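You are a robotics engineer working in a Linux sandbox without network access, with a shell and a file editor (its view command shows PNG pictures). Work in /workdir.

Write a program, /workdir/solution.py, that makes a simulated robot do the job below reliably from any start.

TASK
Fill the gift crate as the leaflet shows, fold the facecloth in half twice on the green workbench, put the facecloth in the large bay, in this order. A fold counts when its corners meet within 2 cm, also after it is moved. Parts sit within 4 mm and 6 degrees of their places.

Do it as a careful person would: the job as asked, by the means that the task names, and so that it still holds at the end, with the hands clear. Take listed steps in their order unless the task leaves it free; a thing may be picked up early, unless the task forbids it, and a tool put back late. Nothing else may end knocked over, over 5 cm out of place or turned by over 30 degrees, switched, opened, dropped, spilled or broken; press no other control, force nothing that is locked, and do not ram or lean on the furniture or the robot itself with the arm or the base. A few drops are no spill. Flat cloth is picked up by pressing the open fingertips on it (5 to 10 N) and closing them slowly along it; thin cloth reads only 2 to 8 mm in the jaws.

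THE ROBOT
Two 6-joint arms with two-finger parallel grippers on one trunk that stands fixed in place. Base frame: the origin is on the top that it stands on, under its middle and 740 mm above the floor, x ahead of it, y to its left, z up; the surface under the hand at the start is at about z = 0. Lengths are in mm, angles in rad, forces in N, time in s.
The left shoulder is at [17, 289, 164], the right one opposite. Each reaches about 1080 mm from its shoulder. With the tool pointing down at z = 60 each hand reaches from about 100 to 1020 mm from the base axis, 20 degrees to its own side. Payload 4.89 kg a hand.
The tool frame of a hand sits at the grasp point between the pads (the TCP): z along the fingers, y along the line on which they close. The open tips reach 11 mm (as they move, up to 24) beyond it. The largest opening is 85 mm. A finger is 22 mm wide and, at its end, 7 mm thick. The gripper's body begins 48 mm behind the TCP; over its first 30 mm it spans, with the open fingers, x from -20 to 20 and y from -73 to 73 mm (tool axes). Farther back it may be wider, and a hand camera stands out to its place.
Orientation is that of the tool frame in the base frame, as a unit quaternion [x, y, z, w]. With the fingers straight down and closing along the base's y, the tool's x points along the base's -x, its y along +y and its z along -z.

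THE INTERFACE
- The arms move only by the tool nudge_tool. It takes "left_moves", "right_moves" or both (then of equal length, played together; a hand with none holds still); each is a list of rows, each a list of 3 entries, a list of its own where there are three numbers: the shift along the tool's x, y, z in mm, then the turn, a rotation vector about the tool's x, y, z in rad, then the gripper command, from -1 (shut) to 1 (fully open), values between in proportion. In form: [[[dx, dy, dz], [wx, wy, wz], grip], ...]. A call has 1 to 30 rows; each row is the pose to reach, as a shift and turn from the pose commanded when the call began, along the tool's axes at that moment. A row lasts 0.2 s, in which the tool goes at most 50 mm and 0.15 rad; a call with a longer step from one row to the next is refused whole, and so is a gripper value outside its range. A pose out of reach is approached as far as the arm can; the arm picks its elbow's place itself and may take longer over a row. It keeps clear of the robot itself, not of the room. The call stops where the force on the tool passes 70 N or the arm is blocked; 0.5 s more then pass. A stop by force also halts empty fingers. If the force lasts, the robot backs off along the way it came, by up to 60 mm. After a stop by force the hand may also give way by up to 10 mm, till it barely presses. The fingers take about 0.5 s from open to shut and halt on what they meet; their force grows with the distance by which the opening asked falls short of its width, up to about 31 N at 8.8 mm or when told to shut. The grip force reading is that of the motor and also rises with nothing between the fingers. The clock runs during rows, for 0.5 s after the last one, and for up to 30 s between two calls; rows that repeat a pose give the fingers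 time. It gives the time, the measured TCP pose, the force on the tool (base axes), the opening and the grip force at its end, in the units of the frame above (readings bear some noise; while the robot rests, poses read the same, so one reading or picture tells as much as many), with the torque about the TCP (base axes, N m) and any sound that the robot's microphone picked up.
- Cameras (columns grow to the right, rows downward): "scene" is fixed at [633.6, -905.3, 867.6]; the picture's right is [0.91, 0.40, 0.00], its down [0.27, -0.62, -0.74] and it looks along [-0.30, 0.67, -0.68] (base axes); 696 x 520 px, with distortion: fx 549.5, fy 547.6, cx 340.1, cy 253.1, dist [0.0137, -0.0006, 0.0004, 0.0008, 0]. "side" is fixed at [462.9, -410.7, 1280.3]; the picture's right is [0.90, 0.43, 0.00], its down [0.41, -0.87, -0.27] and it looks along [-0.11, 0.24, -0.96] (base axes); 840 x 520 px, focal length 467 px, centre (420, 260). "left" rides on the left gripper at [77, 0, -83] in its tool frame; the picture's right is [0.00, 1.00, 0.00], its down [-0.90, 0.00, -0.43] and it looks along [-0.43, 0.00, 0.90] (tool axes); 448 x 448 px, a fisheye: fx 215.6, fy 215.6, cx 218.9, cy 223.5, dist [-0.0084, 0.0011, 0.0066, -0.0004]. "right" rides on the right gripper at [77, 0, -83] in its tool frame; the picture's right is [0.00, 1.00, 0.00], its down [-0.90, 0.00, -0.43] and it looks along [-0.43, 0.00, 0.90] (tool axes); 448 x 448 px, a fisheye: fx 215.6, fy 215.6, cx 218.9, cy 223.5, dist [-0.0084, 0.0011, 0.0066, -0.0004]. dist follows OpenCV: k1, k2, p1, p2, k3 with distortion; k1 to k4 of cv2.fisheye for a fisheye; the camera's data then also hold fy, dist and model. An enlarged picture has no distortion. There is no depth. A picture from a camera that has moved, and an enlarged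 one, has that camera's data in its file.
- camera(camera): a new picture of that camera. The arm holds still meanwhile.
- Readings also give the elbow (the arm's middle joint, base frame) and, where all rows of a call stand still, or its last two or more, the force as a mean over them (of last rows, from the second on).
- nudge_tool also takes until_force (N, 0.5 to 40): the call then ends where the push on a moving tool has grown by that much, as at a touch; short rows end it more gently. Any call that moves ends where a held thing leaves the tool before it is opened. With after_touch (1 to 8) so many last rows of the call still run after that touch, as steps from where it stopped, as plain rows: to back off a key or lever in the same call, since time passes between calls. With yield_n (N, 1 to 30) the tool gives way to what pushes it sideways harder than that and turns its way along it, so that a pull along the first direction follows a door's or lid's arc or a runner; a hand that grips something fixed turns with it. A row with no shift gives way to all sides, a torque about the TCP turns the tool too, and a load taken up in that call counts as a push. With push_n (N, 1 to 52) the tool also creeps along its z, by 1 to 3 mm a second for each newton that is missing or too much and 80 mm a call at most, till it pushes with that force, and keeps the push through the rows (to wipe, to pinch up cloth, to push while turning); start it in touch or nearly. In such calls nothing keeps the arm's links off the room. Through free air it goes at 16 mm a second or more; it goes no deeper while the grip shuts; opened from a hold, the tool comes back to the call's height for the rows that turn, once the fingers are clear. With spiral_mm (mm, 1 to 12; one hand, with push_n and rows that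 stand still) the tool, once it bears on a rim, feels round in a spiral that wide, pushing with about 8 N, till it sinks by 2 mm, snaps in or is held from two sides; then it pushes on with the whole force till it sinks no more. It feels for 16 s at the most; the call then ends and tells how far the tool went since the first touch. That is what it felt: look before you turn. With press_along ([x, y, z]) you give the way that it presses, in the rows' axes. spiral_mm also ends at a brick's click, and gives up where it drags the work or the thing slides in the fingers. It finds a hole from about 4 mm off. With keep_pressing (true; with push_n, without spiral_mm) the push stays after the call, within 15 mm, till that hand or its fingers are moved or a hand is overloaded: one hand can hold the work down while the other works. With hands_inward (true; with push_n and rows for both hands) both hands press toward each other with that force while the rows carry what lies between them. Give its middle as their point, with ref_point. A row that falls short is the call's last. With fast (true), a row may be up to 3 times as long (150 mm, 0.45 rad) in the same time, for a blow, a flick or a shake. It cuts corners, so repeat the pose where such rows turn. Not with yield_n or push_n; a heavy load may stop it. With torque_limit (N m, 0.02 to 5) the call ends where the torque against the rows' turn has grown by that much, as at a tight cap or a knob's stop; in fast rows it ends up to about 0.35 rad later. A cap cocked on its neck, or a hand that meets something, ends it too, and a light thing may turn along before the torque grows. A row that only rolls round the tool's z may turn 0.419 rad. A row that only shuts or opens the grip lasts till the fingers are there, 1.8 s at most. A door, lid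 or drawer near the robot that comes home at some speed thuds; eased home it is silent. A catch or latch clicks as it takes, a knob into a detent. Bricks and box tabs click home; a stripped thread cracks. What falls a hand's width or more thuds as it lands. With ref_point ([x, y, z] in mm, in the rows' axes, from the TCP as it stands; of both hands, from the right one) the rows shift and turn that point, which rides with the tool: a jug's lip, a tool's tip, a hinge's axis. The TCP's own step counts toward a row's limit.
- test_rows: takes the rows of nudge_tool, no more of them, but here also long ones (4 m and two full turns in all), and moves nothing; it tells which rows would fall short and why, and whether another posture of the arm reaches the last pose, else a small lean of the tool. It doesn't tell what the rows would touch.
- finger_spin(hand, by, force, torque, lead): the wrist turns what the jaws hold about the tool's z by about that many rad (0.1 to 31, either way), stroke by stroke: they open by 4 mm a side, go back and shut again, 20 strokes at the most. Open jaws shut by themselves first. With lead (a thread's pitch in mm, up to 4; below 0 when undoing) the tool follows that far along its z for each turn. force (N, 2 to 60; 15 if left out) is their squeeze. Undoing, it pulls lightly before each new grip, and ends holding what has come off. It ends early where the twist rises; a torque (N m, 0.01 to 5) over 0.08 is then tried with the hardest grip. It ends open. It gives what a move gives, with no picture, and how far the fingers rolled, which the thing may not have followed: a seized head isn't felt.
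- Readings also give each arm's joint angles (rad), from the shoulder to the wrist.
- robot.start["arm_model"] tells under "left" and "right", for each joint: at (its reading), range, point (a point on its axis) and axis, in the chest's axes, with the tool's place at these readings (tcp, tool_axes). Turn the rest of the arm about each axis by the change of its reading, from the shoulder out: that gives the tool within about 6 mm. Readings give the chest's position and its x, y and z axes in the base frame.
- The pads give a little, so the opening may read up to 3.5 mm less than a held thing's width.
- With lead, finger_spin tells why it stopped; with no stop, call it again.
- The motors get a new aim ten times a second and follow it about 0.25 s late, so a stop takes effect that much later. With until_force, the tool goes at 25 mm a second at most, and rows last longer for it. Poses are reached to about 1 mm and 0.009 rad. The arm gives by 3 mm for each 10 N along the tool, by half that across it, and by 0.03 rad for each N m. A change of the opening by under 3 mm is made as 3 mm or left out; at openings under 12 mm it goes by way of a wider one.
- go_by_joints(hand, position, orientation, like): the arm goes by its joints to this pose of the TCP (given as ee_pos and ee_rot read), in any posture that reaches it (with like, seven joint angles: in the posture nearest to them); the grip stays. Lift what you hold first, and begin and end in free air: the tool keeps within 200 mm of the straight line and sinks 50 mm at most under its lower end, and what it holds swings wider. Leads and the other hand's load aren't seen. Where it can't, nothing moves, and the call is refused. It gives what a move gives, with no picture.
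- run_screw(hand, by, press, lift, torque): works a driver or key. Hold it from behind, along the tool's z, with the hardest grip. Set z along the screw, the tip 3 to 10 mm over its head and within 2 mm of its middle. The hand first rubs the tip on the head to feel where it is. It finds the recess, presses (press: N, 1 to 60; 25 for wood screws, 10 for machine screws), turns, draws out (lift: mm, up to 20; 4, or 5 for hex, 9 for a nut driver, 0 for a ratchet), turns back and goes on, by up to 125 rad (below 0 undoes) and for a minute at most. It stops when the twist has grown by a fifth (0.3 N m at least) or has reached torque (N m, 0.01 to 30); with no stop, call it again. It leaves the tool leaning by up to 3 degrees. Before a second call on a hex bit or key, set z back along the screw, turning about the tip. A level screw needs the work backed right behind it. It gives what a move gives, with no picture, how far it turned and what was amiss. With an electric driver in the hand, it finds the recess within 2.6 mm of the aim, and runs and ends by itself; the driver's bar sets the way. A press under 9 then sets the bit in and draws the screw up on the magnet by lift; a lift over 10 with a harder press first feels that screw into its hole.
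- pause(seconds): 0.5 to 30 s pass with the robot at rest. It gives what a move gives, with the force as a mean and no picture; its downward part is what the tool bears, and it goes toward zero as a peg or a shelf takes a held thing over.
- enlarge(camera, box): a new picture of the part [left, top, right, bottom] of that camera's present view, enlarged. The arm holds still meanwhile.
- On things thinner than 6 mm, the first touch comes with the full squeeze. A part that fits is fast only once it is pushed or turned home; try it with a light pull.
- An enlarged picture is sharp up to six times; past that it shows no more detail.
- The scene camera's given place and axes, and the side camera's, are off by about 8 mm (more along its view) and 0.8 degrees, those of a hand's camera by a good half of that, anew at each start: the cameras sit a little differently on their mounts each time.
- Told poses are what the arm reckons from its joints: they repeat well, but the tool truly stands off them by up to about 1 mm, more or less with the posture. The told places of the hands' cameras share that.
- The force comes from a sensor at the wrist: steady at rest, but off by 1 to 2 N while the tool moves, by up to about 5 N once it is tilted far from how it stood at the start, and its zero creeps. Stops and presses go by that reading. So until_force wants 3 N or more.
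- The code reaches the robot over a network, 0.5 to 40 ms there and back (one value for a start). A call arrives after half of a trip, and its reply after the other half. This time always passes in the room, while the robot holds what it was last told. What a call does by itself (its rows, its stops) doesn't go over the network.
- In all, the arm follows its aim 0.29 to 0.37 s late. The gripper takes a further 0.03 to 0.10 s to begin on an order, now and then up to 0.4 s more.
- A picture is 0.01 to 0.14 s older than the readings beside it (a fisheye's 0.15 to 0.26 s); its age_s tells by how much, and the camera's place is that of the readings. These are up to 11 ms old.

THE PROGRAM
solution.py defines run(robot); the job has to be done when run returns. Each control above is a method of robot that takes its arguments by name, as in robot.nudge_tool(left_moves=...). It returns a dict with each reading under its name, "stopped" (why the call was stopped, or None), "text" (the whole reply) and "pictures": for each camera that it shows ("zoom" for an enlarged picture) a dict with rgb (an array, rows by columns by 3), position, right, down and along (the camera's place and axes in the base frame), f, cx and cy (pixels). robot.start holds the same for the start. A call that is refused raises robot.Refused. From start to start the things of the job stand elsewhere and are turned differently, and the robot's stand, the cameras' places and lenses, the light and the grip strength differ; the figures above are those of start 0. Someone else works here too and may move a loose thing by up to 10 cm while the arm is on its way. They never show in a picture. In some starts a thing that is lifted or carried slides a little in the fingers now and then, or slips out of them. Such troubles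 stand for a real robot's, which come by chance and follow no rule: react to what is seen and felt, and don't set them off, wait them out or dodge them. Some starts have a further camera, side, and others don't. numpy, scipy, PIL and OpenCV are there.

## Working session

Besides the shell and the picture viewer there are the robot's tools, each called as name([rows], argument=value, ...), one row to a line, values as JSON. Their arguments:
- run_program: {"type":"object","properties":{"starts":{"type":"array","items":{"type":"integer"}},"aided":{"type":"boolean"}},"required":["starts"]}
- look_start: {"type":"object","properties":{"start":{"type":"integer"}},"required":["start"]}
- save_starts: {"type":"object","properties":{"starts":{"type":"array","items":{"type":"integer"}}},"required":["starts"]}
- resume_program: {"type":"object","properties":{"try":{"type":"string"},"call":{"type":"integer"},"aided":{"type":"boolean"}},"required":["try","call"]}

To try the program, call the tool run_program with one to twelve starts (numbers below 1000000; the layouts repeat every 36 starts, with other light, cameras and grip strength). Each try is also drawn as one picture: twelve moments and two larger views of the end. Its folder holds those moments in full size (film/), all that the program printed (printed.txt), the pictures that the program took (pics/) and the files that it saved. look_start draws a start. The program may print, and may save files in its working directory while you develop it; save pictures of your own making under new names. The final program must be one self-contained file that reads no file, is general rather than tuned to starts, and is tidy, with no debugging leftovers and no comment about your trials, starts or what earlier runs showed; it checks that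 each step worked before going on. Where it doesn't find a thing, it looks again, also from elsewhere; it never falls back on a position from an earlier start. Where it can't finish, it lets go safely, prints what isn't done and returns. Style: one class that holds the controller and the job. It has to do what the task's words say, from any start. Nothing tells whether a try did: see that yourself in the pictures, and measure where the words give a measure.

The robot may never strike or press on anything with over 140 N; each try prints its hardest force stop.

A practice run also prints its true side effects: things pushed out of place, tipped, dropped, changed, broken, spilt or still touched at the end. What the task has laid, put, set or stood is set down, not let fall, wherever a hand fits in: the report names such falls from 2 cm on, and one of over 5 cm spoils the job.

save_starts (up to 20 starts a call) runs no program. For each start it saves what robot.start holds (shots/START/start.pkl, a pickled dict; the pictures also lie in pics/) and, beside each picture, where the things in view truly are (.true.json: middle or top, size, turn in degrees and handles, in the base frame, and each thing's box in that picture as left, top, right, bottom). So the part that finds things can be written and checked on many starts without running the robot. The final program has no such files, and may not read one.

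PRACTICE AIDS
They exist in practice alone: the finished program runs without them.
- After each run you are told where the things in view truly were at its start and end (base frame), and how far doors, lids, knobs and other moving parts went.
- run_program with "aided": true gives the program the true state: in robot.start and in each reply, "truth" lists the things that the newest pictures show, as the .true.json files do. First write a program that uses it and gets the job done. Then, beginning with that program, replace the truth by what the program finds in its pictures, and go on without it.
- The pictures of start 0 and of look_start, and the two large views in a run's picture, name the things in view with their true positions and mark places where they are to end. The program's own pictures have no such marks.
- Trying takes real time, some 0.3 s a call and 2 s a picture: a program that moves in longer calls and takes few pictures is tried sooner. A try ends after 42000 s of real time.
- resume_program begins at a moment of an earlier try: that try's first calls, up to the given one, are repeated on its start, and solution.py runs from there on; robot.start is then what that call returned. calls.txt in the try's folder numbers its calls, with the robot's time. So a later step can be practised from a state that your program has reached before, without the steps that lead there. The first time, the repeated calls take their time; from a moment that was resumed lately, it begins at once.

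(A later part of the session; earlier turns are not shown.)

```bash
cd /workdir; ls; ls runs 2>/dev/null | tail -20; wc -l parts/*.py exp/*.py
```

```text
__pycache__
exp
parts
pics
runs
shots
solution.py
start0
tools
view
040_start22
040_start29
040_start4
040_start8
040_start9
041_start12
042_start0
042_start10
042_start11
042_start12
042_start14
042_start15
042_start17
042_start22
042_start29
042_start4
042_start8
042_start9
043_start12
044_start17
    74 parts/00_head.py
   328 parts/10_motion.py
   117 parts/20_camera.py
   175 parts/25_fit.py
   160 parts/27_find.py
   149 parts/30_scene.py
   431 parts/35_parts.py
   523 parts/40_cloth.py
    23 parts/90_job.py
    73 exp/c1.py
    11 exp/c10.py
    39 exp/c11.py
    34 exp/c12.py
    39 exp/c13.py
    31 exp/c14.py
    18 exp/c15.py
    15 exp/c16.py
    13 exp/c17.py
    22 exp/c2.py
    14 exp/c3.py
    10 exp/c4.py
    22 exp/c5.py
    13 exp/c6.py
    10 exp/c7.py
    35 exp/c8.py
    17 exp/c9.py
    52 exp/d1.py
   130 exp/debug.py
     9 exp/e1.py
    15 exp/e2.py
     7 exp/e3.py
    16 exp/e4.py
    94 exp/lib0.py
     2 exp/state.py
     2 exp/state_020_90.py
  2723 total
```

```bash
cd /workdir; cat parts/00_head.py; cat parts/40_cloth.py
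```

```text
"""Fill the gift crate, fold the facecloth in half twice and lay it in the large bay.

A pose is [x, y, z, lean_x, lean_y, yaw]: the tool points straight down, is turned by yaw
about the vertical and then leant by the level rotation vector (lean_x, lean_y).
Lengths are in mm, angles in rad, forces in N.
"""
import itertools

import cv2
import numpy as np
from scipy import ndimage
from scipy.optimize import least_squares
from scipy.spatial.distance import cdist
from scipy.spatial.transform import Rotation

HANDS = ("left", "right")
UP = np.array([0.0, 0.0, 1.0])
TOOL_DOWN = np.diag([-1.0, 1.0, -1.0])
FULL_GAP = 85.0

MOUNT_SLACK = (5.0, 5.0, 8.0, 0.01, 0.01, 0.01)
SLACK_FREE = (30.0, 30.0, 10.0, 0.2, 0.2, 0.4)
SLACK_NEAR = (5.0, 5.0, 3.0, 0.05, 0.05, 0.1)
SLACK_FIXED = (0.3, 0.3, 0.3, 0.003, 0.003, 0.003)
SLACK_LEVEL = (30.0, 30.0, 0.01, 1e-4, 1e-4, 0.3)
SLACK_RESTING = (10.0, 10.0, 0.2, 0.002, 0.002, 0.2)
SLACK_COARSE = (30.0, 30.0, 5.0, 0.01, 0.01, 0.3)

NAMES = {"long": "long divider", "short": "short divider", "pink": "pink bottle", "teal": "teal flask",
         "orange": "orange bottle", "purple": "purple jar", "blue": "blue bottle"}

# Hue, its spread and the least saturation.
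COLOURS = {"wood": (42.0, 12.5, 0.25), "brown": (20.0, 10.0, 0.28), "orange": (24.0, 9.0, 0.58),
           "bench": (132.0, 34.0, 0.08), "teal": (177.0, 11.0, 0.45), "blue": (218.0, 16.0, 0.4),
           "purple": (272.0, 20.0, 0.3), "pink": (342.0, 20.0, 0.18), "white": (0.0, 180.0, 0.0)}

BOARD_TOP = 8.0
CRATE_HALF = (126.0, 129.0, 20.0)
CRATE_FLOOR, SLOT_TOP, CRATE_RIM = 5.0, 36.5, 40.0
DIVIDERS = {"long": (122.5, 2.0, 18.0), "short": (22.5, 2.0, 18.0)}
# Radius, heights of shoulder and neck, radius of the cap, whole height.
BOTTLES = {"pink": (19.2, 52.0, 62.0, 10.1, 84.0), "teal": (20.0, 71.0, 79.0, 12.0, 96.0),
           "orange": (19.8, 59.5, 67.0, 16.7, 86.0), "purple": (20.5, 39.0, 41.5, 20.3, 56.0),
           "blue": (19.5, 52.0, 61.0, 13.8, 78.0)}
# The leaflet's steps: each part with its place in the crate, x towards the large bay, and its turn.
STEPS = ([("long", -72.0, 0.0, np.pi / 2)] + [("short", -97.0, y, 0.0) for y in (-75.0, -25.0, 25.0, 75.0)]
         + [(kind, -97.0, 50.0 * bay - 100.0, 0.0) for bay, kind in enumerate(("pink", "teal", "orange", "purple", "blue"))])
LEAFLET_HALF = 210.0
LEAFLET_FACE = ((96.0, 2.0), (-45.0, 265.0))
CLOTH_SIDE = 300.0
# A pinch: the opening it starts with, and how far it lies from the side and from the held edge of the cloth.
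PINCH_GAP, PINCH_ASIDE, PINCH_INSET = 50.0, 24.0, 46.0
P = dict(aside2=24.0, aside3=24.0, grip2=0.0, drag=25.0, gap1=64.0, push1=7.0, gap2=78.0, push2=7.0, tilt2=1.3, aid2=0.5, reach3=62.0, tilt3=0.26, gap3=78.0, push3=16.0, mid3=52.0, end3=36.0)


class Job:
    """The controller of both arms and the job that they do."""

    def __init__(self, robot):
        self.robot = robot
        self.start = robot.start
        self.now = dict(robot.start)
        self.gap = {hand: FULL_GAP for hand in HANDS}
        self.mount = {hand: np.zeros(6) for hand in HANDS}
        self.lens = {hand: self.lens_in_tool(hand) for hand in HANDS}
        self.gain = {hand: np.ones(3) for hand in HANDS}
        self.held = {hand: None for hand in HANDS}
        self.things = {}
        self.bench = np.zeros((0, 2), np.float32)
        self.cloth = None
        self.lane = None
        self.seated = []
        self.tried = []
        self.obstacles = {"mast": self.rings([(z, 36.0) for z in np.arange(0.0, 1000.0, 40.0)])[::3]}

    # ------------------------------------------------------------------ seeing the cloth

    def find_cloth(self):
        """The middle of the cloth, searched for from one place after another."""
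        for eye in ((480.0, 330.0), (560.0, 150.0), (420.0, 520.0), (520.0, -80.0)):
            self.travel("left", self.over("left", eye, 540.0, 0.0, 0.3), gap=FULL_GAP)
            view = self.look("left")
            self.widen_bench(view)
            for pixels in self.blobs(view, "pink", 7000.0, 150000.0):
                return self.on_level(view, pixels.mean(axis=0), 10.0) * [1.0, 1.0, 0.0]
        raise RuntimeError("the facecloth was not found")

    def cloth_outline(self, view, level):
        """The outline of the cloth on a level, anticlockwise in steps of 2 mm; None unless the view shows all of it."""
        pink = cv2.resize(self.shade(view, "pink"), None, fx=2, fy=2, interpolation=cv2.INTER_LINEAR) > 0.5
        contours = cv2.findContours(cv2.morphologyEx(pink.astype(np.uint8), cv2.MORPH_OPEN, np.ones((3, 3))),
                                    cv2.RETR_EXTERNAL, cv2.CHAIN_APPROX_NONE)[0]
        if not contours:
            return None
        outline = self.on_level(view, (max(contours, key=cv2.contourArea)[:, 0] - 0.5) / 2, level)
        area = cv2.contourArea(outline[:, :2].astype(np.float32), True)
        if abs(area) < 7000.0 or not self.visible(view, outline).all():
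            return None
        outline = ndimage.gaussian_filter1d(outline[::int(np.sign(area))], 1.5, axis=0, mode="wrap") * [1.0, 1.0, 0.0]
        closed = np.r_[outline, outline[:1]]
        run = np.r_[0.0, np.cumsum(np.linalg.norm(np.diff(closed, axis=0), axis=1))]
        return np.stack([np.interp(np.arange(0.0, run[-1], 2.0), run, column) for column in closed.T], axis=1)

    def see_cloth(self, half=230.0, level=4.0):
        """Look at the cloth from above and give its outline."""
        for _ in range(4):
            middle = self.find_cloth() if self.cloth is None else self.cloth
            eyes = [middle + [x, 0.0, z] for z in (500.0, 440.0) for x in (0.0, -60.0, 60.0, -120.0)]
            views = self.look_from("left", eyes, self.patch(middle, half, half), 0.0)
            outline = self.cloth_outline(views[0], level) if views else None
            self.cloth = None if outline is None else (outline.min(axis=0) + outline.max(axis=0)) / 2
            if outline is not None and np.linalg.norm(self.cloth - middle) < 70.0:
                return outline
            half = 270.0
        raise RuntimeError("the facecloth cannot be made out")

    def tip(self, outline, index):
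        """An outline at one of its places: the lines to both sides, and how much it looks like a corner of the cloth."""
        sides, crookedness = {}, 0.0
        for sense in (1, -1):
            points = outline[(index + sense * np.arange(3, 24)) % len(outline)]
            way = np.linalg.svd(points - points.mean(axis=0), full_matrices=False)[2][0]
            sides[sense] = way * np.sign(way @ (points[-1] - points[0]))
            crookedness += np.std(points @ np.cross(UP, way))
        angle = (self.bearing(sides[-1]) - self.bearing(sides[1])) % (2 * np.pi)
        return {"index": index, "point": outline[index], "sides": sides, "angle": angle,
                "merit": -abs(angle - np.pi / 2) - 0.3 * crookedness}

    @staticmethod
    def inner_angles(outline):
        angles = 0.0
        for steps in (6, 14):
            ahead, behind = np.roll(outline, -steps, axis=0) - outline, np.roll(outline, steps, axis=0) - outline
            angles = angles + (np.arctan2(behind[:, 1], behind[:, 0]) - np.arctan2(ahead[:, 1], ahead[:, 0])) % (2 * np.pi) / 2
        return angles

    def cloth_tips(self, outline):
        """The pointed places of an outline, the likeliest corner first."""
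        angles = self.inner_angles(outline)
        indices = np.flatnonzero((angles == ndimage.minimum_filter1d(angles, 21, mode="wrap")) & (angles < 2.45))
        return sorted((self.tip(outline, index) for index in indices), key=lambda tip: -tip["merit"])

    def neighbours(self, outline):
        """Pairs of places that may be the two ends of one edge, the likeliest first; the outline runs from the one to the other.

        A hem that lies free is as long as the cloth is wide, and has no notch where other folds come over it.
        """
        tips, pairs, notches = self.cloth_tips(outline), [], np.maximum(self.inner_angles(outline) - np.pi - 0.2, 0.0)
        ends = list(itertools.permutations(tips, 2))
        ends += [(tip, self.tip(outline, (tip["index"] + sense * 125) % len(outline)))[::sense] for tip in tips[:2] for sense in (1, -1)]
        for first, second in ends:
            steps = np.arange(1 + (second["index"] - first["index"]) % len(outline))
            if 130.0 < np.linalg.norm(second["point"] - first["point"]) < CLOTH_SIDE + 25.0:
                worse, better = sorted((first["merit"], second["merit"]))
                pairs.append((0.7 * worse + 1.5 * better - abs(2.0 * len(steps) - CLOTH_SIDE) / 70.0
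                              - 2.0 * notches[(first["index"] + steps) % len(outline)].max(), first, second))
        return [pair[1:] for pair in sorted(pairs, key=lambda pair: -pair[0])]

    @staticmethod
    def rectangle(outline):
        """The places where an outline comes nearest to the corners of its bounding rectangle, and how well it fills that."""
        points = outline[:, :2].astype(np.float32)
        frame = cv2.minAreaRect(points)
        indices = np.sort(cdist(cv2.boxPoints(frame), points).argmin(axis=1))
        return outline[indices], cv2.contourArea(points) / np.prod(frame[1])

    # ------------------------------------------------------------------ handling the cloth with both hands

    def pinch_place(self, tip, sense):
        """Where the fingers pinch near a tip, and the way along the held edge, which leaves the tip in this sense."""
        along = tip["sides"][sense]
        inward = self.turn(UP * sense * np.arctan2(PINCH_INSET, PINCH_ASIDE) * min(tip["angle"] / (np.pi / 2), 1.0)) @ along
        return tip["point"] + np.hypot(PINCH_ASIDE, PINCH_INSET) * inward, along

    def pinch_pose(self, hand, place, along, lean, tilt, flip=0):
        """The pose with the shut fingertips at a place, closing across a way, leant and then tilted."""
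        axes = self.turn([*tilt, 0.0]) @ self.axes(self.at(place, None, self.bearing(along) + flip * np.pi, lean))
        return self.pose_of(hand, place - self.tip_reach(0.0) * axes[:, 2], axes)

    def cloth_room(self, hand, pose):
        """The clearance of a hand that works the cloth; its wrist, which lies low when it tilts, keeps well off the things."""
        return self.clearance(hand, pose, PINCH_GAP - 8.0, spare=20.0)

    def leans(self, hand, place, along, free):
        """The leans that a hand may take: to pinch, or where its tilt is not free, only such as keep its fingertips level."""
        leans = [np.zeros(2)] + [self.lean_to(along, angle) for angle in (0.15, -0.15, 0.3, -0.3, 0.45, -0.45, 0.6, -0.6)]
        if free and place[2] > 50.0:
            leans += [self.lean_to(place - self.base(hand), angle) for angle in (0.15, 0.3, 0.45, 0.6)]
        if free and place[2] > 0.0:
            leans += [lean + self.lean_to(np.cross(UP, along), tilt) for lean in leans[:7] for tilt in (0.25, -0.25)]
        return leans

    def stance(self, places, flips):
        """Poses of the hands for these places, ways and tilts, leant as little as will do; None if no lean helps."""
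        options = [[(lean @ lean, hand, self.pinch_pose(hand, place, along, lean, tilt, flips[hand]), {}) for lean in self.leans(hand, place, along, not tilt.any())]
                   for hand, (place, along, tilt) in places.items()]
        for choice in sorted(itertools.product(*options), key=lambda choice: sum(option[0] for option in choice)):
            for _, hand, pose, known in choice:
                if not known:
                    known.update(clear=self.cloth_room(hand, pose) > 5.0, arm=self.arm_spheres(hand, pose, PINCH_GAP))
            if all(option[3]["clear"] for option in choice) and (len(choice) < 2 or self.spheres_apart(choice[0][3]["arm"], choice[1][3]["arm"]) > 32.0):
                return {hand: pose for _, hand, pose, _ in choice}
        return None

    def stances(self, stations, flips):
        """The stances at a row of stations; None unless they and the ways between them are clear."""
        found = []
        for places in stations:
            found.append(self.stance(places, flips))
            if found[-1] is None:
                return None
        for before, after in zip(found, found[1:]):
            if any(abs(after[hand][5] - pose[5]) > np.pi for hand, pose in before.items()):
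                return None
            for share in (0.25, 0.5, 0.75):
                poses = {hand: pose + share * (after[hand] - pose) for hand, pose in before.items()}
                if (min(self.cloth_room(hand, pose) for hand, pose in poses.items()) < 2.0
                        or (len(poses) > 1 and self.arms_apart(poses, PINCH_GAP) < 24.0)):
                    return None
        return found

    def edge(self, corners):
        """The edge from one corner to the next, as its middle and heading; ahead of it, to its left, lies the cloth."""
        return np.r_[(corners[0][:2] + corners[1][:2]) / 2, self.bearing(corners[1] - corners[0])]

    def by_edge(self, edge, along=0.0, ahead=0.0, height=0.0):
        return np.r_[edge[:2], height] + along * self.heading(edge[2]) + ahead * self.heading(edge[2] + np.pi / 2)

    def moved_edge(self, edge, along=0.0, ahead=0.0, turn=0.0):
        return np.r_[self.by_edge(edge, along, ahead)[:2], edge[2] + turn]

    def blend(self, first, second, share):
        return first + share * (np.r_[second[:2], self.wrap(second[2], first[2])] - first)

    def station(self, offsets, edge, ahead, height, tilt=0.0):
        """The places of hands at these offsets along an edge, so far ahead of it and above it, with the fingertips swung ahead by the tilts."""
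        return {hand: (self.by_edge(edge, offset, ahead, height), -np.copysign(1.0, offset) * self.heading(edge[2]),
                       self.lean_to(self.heading(edge[2] + np.pi / 2), angle))
                for (hand, offset), angle in zip(offsets.items(), np.broadcast_to(tilt, len(offsets)))}

    def plan_lead(self, stations, holding=False):
        """Stances for a row of stations, with the hands turned as they hold the cloth or else so that they lean least; None if there are none."""
        plans = filter(None, (self.stances(stations, dict(zip(HANDS, flips))) for flips in itertools.product((0, 1), repeat=2)))
        plans = [plan for plan in plans if not holding or all(abs(pose[5] - self.pose(hand)[5]) < 1.5 for hand, pose in plan[0].items())]
        return min(plans, default=None, key=lambda plan: sum(np.linalg.norm(pose[3:5]) for stance in plan for pose in stance.values()))

    def in_reach(self, stances):
        """Whether the robot itself finds that its hands can go through these stances from where they stand."""
        moves = {}
        for hand in stances[0]:
            place, axes = self.tool(hand)
            moves[hand + "_moves"] = [self.row(hand, axes.T @ (stance[hand][:3] - place), Rotation.from_matrix(axes.T @ self.axes(stance[hand])).as_rotvec())
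                                      for stance in stances]
< truncated lines 254-379 >
...int(np.copysign(1, (places[1][0] - places[0][0]) @ self.heading(self.lane[2] + np.pi / 2)))
            grips = dict(zip(HANDS[::-sense], places))
            start = [{hand: (grips[hand][0] + UP * height, grips[hand][1], np.zeros(2)) for hand in HANDS} for height in (0.0, 90.0)]
            for along, shorter in ((0.0, 0.0), (70.0, 50.0)) if self.plan_lead(start) else ():
                hanging = [self.lane_station(self.lane, apart, along, wide + 30.0) for apart in (width, wide)]
                stances = self.plan_lead(start + hanging + self.spread_path(wide, sense, shorter))
                if stances:
                    yield {"stances": stances, "sense": sense, "along": along, "width": width}
                    break

    def spread(self, outline):
        """Lift the cloth by what seems an edge, pull that straight, draw the cloth down in the lane and smooth the pinched pleats out."""
        plan = self.begin_lead(self.spread_plans(outline), PINCH_GAP)
        self.pinch(plan["stances"][0], 7.0)
        self.carry(plan["stances"][1:2])
        self.carry(plan["stances"][2:3])
        across, pose, wide = self.heading(self.lane[2] + np.pi / 2), self.pose("left"), CLOTH_SIDE - 2 * PINCH_ASIDE
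        self.move("left", self.shifted(pose, (wide + 45.0 - plan["width"]) * across), step=5.0, until_force=4.0)
        width = plan["width"] + (self.pose("left") - pose)[:3] @ across - 6.0
        hanging = [self.lane_station(self.lane, width, plan["along"], wide + 30.0)]
        plans = (self.plan_lead(hanging + self.spread_path(width, plan["sense"], shorter), holding=True) for shorter in (0.0, 30.0, 60.0, 100.0))
        stances = next((stances for stances in plans if stances and self.in_reach(stances[:-1])), None)
        if stances is None:
            raise RuntimeError("the hands cannot draw the facecloth down")
        self.lead(stances[:-3])
        self.lead(stances[-3:-1], 10.0)
        forward = plan["sense"] * self.heading(self.lane[2])
        self.work_jaws(HANDS, PINCH_GAP + 2.0, -forward, 7.0)
        self.drive({hand: [self.shifted(self.pose(hand), 25.0 * forward)] for hand in HANDS}, step=7.0, push_n=4.0)
        self.rise(HANDS)
        self.cloth = self.by_edge(self.lane, 0.0, CLOTH_SIDE / 2)

    def tug_plans(self, outline, outward):
        """Plans for the left hand to take a tip of the cloth, the farthest out in a direction first, and to draw it across the lane."""
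        for tip in sorted(self.cloth_tips(outline), key=lambda tip: -tip["point"] @ outward):
            inward = self.unit(tip["sides"][1] + tip["sides"][-1])
            start = np.r_[tip["point"][:2], self.bearing(inward) - np.pi / 2]
            for beyond in (140.0, 70.0):
                end = np.r_[(self.by_edge(self.lane, 0.0, CLOTH_SIDE / 2) + beyond * inward)[:2], start[2]]
                path = [(start, 14.0, 0.0), (start, 14.0, 90.0), (start, 60.0, 110.0), (self.blend(start, end, 0.6), 0.0, 170.0), (end, 0.0, 25.0)]
                for stances in itertools.islice(self.steady_leads([self.station({"left": 0.0}, *stop) for stop in path]), 1):
                    yield {"stances": stances, "inward": inward}

    def tug(self, outline, outward):
        """Peel the top layer up at a tip and draw it over the rest, which opens a fold and brings the cloth into the lane."""
        plan = self.begin_lead(self.tug_plans(outline, outward), PINCH_GAP)
        self.touch(plan["stances"][0])
        self.work_jaws(["left"], 0.0, plan["inward"], 6.0)
        self.carry(plan["stances"][2:4], 18.0)
        self.lay_down(plan["stances"][4:], plan["inward"])
        self.cloth = self.by_edge(self.lane, 0.0, CLOTH_SIDE / 2)

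    def let_cloth_go(self):
        """Set the cloth down on the bare bench, wherever the hands have got to with it, and take them off it."""
        poses = {hand: self.pose(hand) for hand in HANDS if self.gap[hand] == 0.0}
        if poses:
            way = self.by_edge(self.lane, 0.0, CLOTH_SIDE / 2) - np.mean(list(poses.values()), axis=0)[:3]
            for share in (0.0, 0.3, 0.6, 1.0):
                low = {hand: self.at(pose[:3] + share * way, 55.0, pose[5]) for hand, pose in poses.items()}
                if all(self.clearance(hand, pose) > 10.0 for hand, pose in low.items()):
                    break
            self.drive({hand: [self.at(low[hand], max(pose[2], 120.0), pose[5], pose[3:5]), low[hand]] for hand, pose in poses.items()}, step=22.0)
            self.set_gap(list(poses), PINCH_GAP, rows=2)
        for hand in HANDS:
            if self.pose(hand)[2] < 130.0:
                self.move(hand, self.at(self.pose(hand), 150.0, self.pose(hand)[5]), step=25.0)

    def corner_near(self, view, guess, outward, level=4.0):
        """The outermost point of the cloth in a level direction, near a guess; None if no corner is seen there."""
        span = np.arange(-55.0, 56.0)
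        points = guess + np.stack(np.broadcast_arrays(span[:, None], span[None, :], level), axis=-1)
        pink = ndimage.binary_opening(self.sample(self.shade(view, "pink"), self.project(view, points)) > 0.5, np.ones((3, 3)))
        if not 0.02 < pink.mean() < 0.75:
            return None
        corner = points[pink][np.argsort(points[pink] @ outward)[-8:]].mean(axis=0) * [1.0, 1.0, 0.0]
        return corner if np.abs(corner - guess).max() < 50.0 and self.visible(view, corner + self.patch(0.0, 8.0, 8.0)).all() else None

    def see_ends(self, hands, ends, level):
        """How far the ends of an edge of the cloth lie from where they are expected, as these hands see them."""
        edge, shifts = self.edge(ends), []
        for hand, end, sign in zip(hands, ends, (-1.0, 1.0)):
            found = self.corner_near(self.look(hand, end, 60.0), end, self.by_edge(edge, sign, -1.0) - self.by_edge(edge), level)
            shifts += [] if found is None else [found - end]
        self.report("ends", ends, shifts)
        if not shifts or np.linalg.norm(shifts, axis=1).min() > 16.0:
            self.cloth = None
            raise RuntimeError("the facecloth does not lie as it did")
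        return np.mean([shift for shift in shifts if np.linalg.norm(shift) <= 16.0], axis=0)

    def lay_down(self, stances, way, gap=34.0):
        """Set a held edge down, open the fingers and draw them off in the way that the edge is to fall."""
        self.carry(stances, 12.0)
        self.set_gap(list(stances[0]), gap, rows=3)
        self.lead([{hand: self.shifted(self.pose(hand), out * way + rise * UP) for hand in stances[0]} for out, rise in ((22.0, 14.0), (26.0, 90.0))], 16.0)

    def landing(self, length):
        """How far ahead of their line the hands go with hanging cloth of this length, how high, and how much of their tilt they keep."""
        return ((-15.0, length + 45.0, 1.3), (-10.0, length + 12.0, 1.3), (0.42 * length, 0.8 * length, 1.3), (0.8 * length, 66.0, 1.3), (length + 2.0, 26.0, 0.8))

    def fold_plans(self, corners, line, gap, tilts):
        """Plans to pinch the cloth in the middle of two opposite edges, lift it till its halves hang together, and draw them down from a line.

        The left hand takes the edge between the first two corners. Layers shift against each other by as much as they are bent,
        so the hands tilt towards the way that the cloth will lie.
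        """
        middles = (corners[0] + corners[1]) / 2, (corners[2] + corners[3]) / 2
        half, length = np.linalg.norm(middles[1] - middles[0]) / 2, CLOTH_SIDE / 2 - gap / 2 + 5.0
        side, tilts = np.sign(self.heading(line[2]) @ self.heading(self.lane[2] + 1.2)), np.array(tilts)
        crease, offsets = self.edge(middles[::-int(side)]), {"left": side * (half - (P["aside2"] if half < 100 else PINCH_ASIDE)), "right": -side * (half - (P["aside3"] if half < 100 else PINCH_ASIDE))}
        path = [(crease, 0.0, 0.0), (crease, 0.0, 90.0), (crease, 0.0, length + 35.0), (self.blend(crease, line, 0.5), 0.0, length + 45.0, -tilts / 2)]
        path += [(line, ahead, height, -np.minimum(tilts, most)) for ahead, height, most in self.landing(length)]
        for stances in itertools.islice(self.steady_leads([self.station(offsets, *stop) for stop in path]), 2):
            yield {"stances": stances, "line": line, "offsets": offsets, "tilts": tilts, "crease": crease}

    def fold(self, corners, plans, gap, level):
        """Fold the cloth in half by the first plan that will do; gives the line along which its ends lie."""
        plan, low = self.begin_lead(plans, gap), {}
        stances = plan["stances"]
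        for hand, ends in zip(HANDS, (corners[:2], corners[2:])):
            low[hand] = self.shifted(stances[0][hand], self.see_ends((hand, hand), ends, level))
        self.pinch(low, P['push2'] if level > 4 else 7.0, P['grip2'] if level > 4 else 0.0)
        self.carry([self.moved(low, UP * 90.0)], 16.0)
        self.carry(stances[2:3], 16.0)
        self.carry(stances[3:5], 16.0)
        self.land(plan, level)
        self.set_gap(HANDS, 22.0 + 2.5 * level, rows=3)
        self.lead([{hand: self.shifted(self.backed(self.pose(hand), back), UP * rise) for hand in HANDS} for back, rise in ((35.0, 0.0), (45.0, 70.0))], 16.0)
        self.cloth = self.by_edge(plan["line"], 0.0, CLOTH_SIDE / 4)
        return plan["line"]

    def land(self, plan, level):
        self.carry(plan["stances"][5:], 14.0)

    def ahead_of(self, line, width, depth):
        """The corners of cloth that lies ahead of a line, from the edge on that line on."""
        return np.array([self.by_edge(line, along * width / 2, ahead * depth) for along, ahead in ((-1, 0), (1, 0), (1, 1), (-1, 1))])

    def first_folds(self, corners):
        """Plans for the first fold; its hems come to lie where the left hand can take them for the second."""
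        for tilt, along, turn in itertools.product((0.8, 0.6, 0.4), (50.0, 10.0), (0.4, 0.8, 0.0)):
            lines = (self.moved_edge(self.moved_edge(self.lane, along, ahead, np.pi / 2 + turn), 0.0, -CLOTH_SIDE / 4) for ahead in range(150, 260, 10))
            for line in itertools.islice((line for line in lines if self.bench_free(line, CLOTH_SIDE / 2) > 14.0), 1):
                plans = list(self.fold_plans(corners, line, P["gap1"], (tilt, tilt)))
                if plans and any(self.second_folds(self.ahead_of(line, CLOTH_SIDE, CLOTH_SIDE / 2))):
                    yield from plans

    def second_folds(self, corners):
        """Plans for the second fold. Only the tilt of the hand at the hems bears on the corners."""
        for tilts, along, turn in itertools.product(((P['tilt2'], P['aid2']), (P['tilt2'], 0.0), (1.1, 0.0), (0.8, 0.0)), (-110.0, -60.0, -150.0), (0.0, 0.4)):
            yield from self.fold_plans(corners, self.moved_edge(self.lane, along, 110.0, turn - np.pi / 2), P["gap2"], tilts)

    def folds_shown(self, outline):
        """How many neat folds an outline shows, 0 for cloth that lies flat; None for any other shape."""
        corners, fill = self.rectangle(outline)
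        sides = np.sort(np.linalg.norm(corners - np.roll(corners, 1, axis=0), axis=1))
        if sides[0] > 277.0 and fill > 0.93:
            return 0
        if sides[0] > 120.0 and sides[1] < 156.0 and sides[1] - sides[0] < 17.0 and sides[2] > 280.0 and fill > 0.91:
            return 1
        if sides[0] > 118.0 and sides[3] < 175.0 and fill > 0.85:
            return 2
        return None

    def facing(self, outline, way):
        """The corners of the cloth, beginning with those of the edge that faces a way."""
        corners = self.rectangle(outline)[0]
        return np.roll(corners, -np.argmax((corners + np.roll(corners, -1, axis=0)) @ way), axis=0)

    def fold_cloth(self):
        """Spread the cloth and fold it twice; a fold that does not come out neat is opened again. Gives the line of the last fold's ends."""
        lines, failures, doubled = [], 0, 0
        for attempt in range(40):
            self.stand_by()
            outline = self.see_cloth(level=(4.0, 8.0, 15.0)[len(lines)])
            shown = self.folds_shown(outline) if failures < 2 else None
            open_side = -sum(self.heading(line[2] + np.pi / 2) for line in lines)
            try:
                if shown == len(lines) == 2:
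                    return lines[1]
                if shown == len(lines) == 1:
                    corners = self.facing(outline, open_side)
                    lines.append(self.fold(corners, self.second_folds(corners), P["gap2"], 8.0))
                elif shown == 0:
                    corners = self.facing(outline, self.heading(self.lane[2] + np.pi / 2))
                    lines = [self.fold(corners, self.first_folds(corners), P["gap1"], 4.0)]
                elif lines or doubled > 2 or failures > 2:
                    outward, lines, doubled = open_side if lines else self.heading(2.4 * attempt), [], 0
                    self.tug(outline, outward)
                else:
                    doubled = doubled + 1 if cv2.contourArea(outline[:, :2].astype(np.float32)) < 0.6 * CLOTH_SIDE**2 else 0
                    self.spread(outline)
                failures = 0
            except RuntimeError:
                failures += 1
                self.let_cloth_go()
        raise RuntimeError("the facecloth could not be folded neatly")

    def put_away_plans(self, corners):
        """Plans to take the folded cloth by the crease between its first two corners and trail it over the left wall into the large bay."""
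        crate, start = self.things["crate"], self.moved_edge(self.edge(corners), 0.0, P["reach3"])
        wall = np.r_[self.placed(crate, [27.0, CRATE_HALF[1], 0.0])[:2], self.bearing(crate["axes"][:, 0])]
        entry, open_place = self.moved_edge(wall, 0.0, 65.0), self.moved_edge(start, 0.0, -P["gap3"] / 2)
        path = [(open_place, 0.0, 0.0), (open_place, 0.0, 90.0), (start, -8.0, 28.0), (self.blend(start, entry, 0.5), 0.0, 30.0), (entry, 0.0, 36.0),
                (wall, 30.0, 64.0), (wall, -20.0, 66.0), (wall, -65.0, 52.0), (wall, -105.0, 36.0), (wall, -145.0, CRATE_FLOOR + 23.0)]
        for hand in HANDS:
            stations = [self.station({hand: 0.0}, *stop, P["tilt3"]) for stop in path]
            yield from ({"stances": stances} for stances in itertools.islice(self.steady_leads(stations), 3))

    def put_away(self, corners):
        """The inner fingertip holds the folded cloth down while the outer one turns its crease up against it; then it is trailed into the bay."""
        stances = self.begin_lead(self.put_away_plans(corners), P["gap3"])["stances"]
        hand, = stances[0]
        self.see_ends((hand, hand), corners[:2], 15.0)
        self.touch(stances[0])
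        self.work_jaws([hand], 0.0, self.heading(self.edge(corners)[2] + np.pi / 2), P["push3"])
        self.carry(stances[2:5], 14.0)
        self.carry(stances[5:9], 12.0)
        self.lay_down(stances[9:], -self.things["crate"]["axes"][:, 1] * 0.5, 44.0)
        self.cloth = self.placed(self.things["crate"], [27.0, 0.0, 0.0])
```

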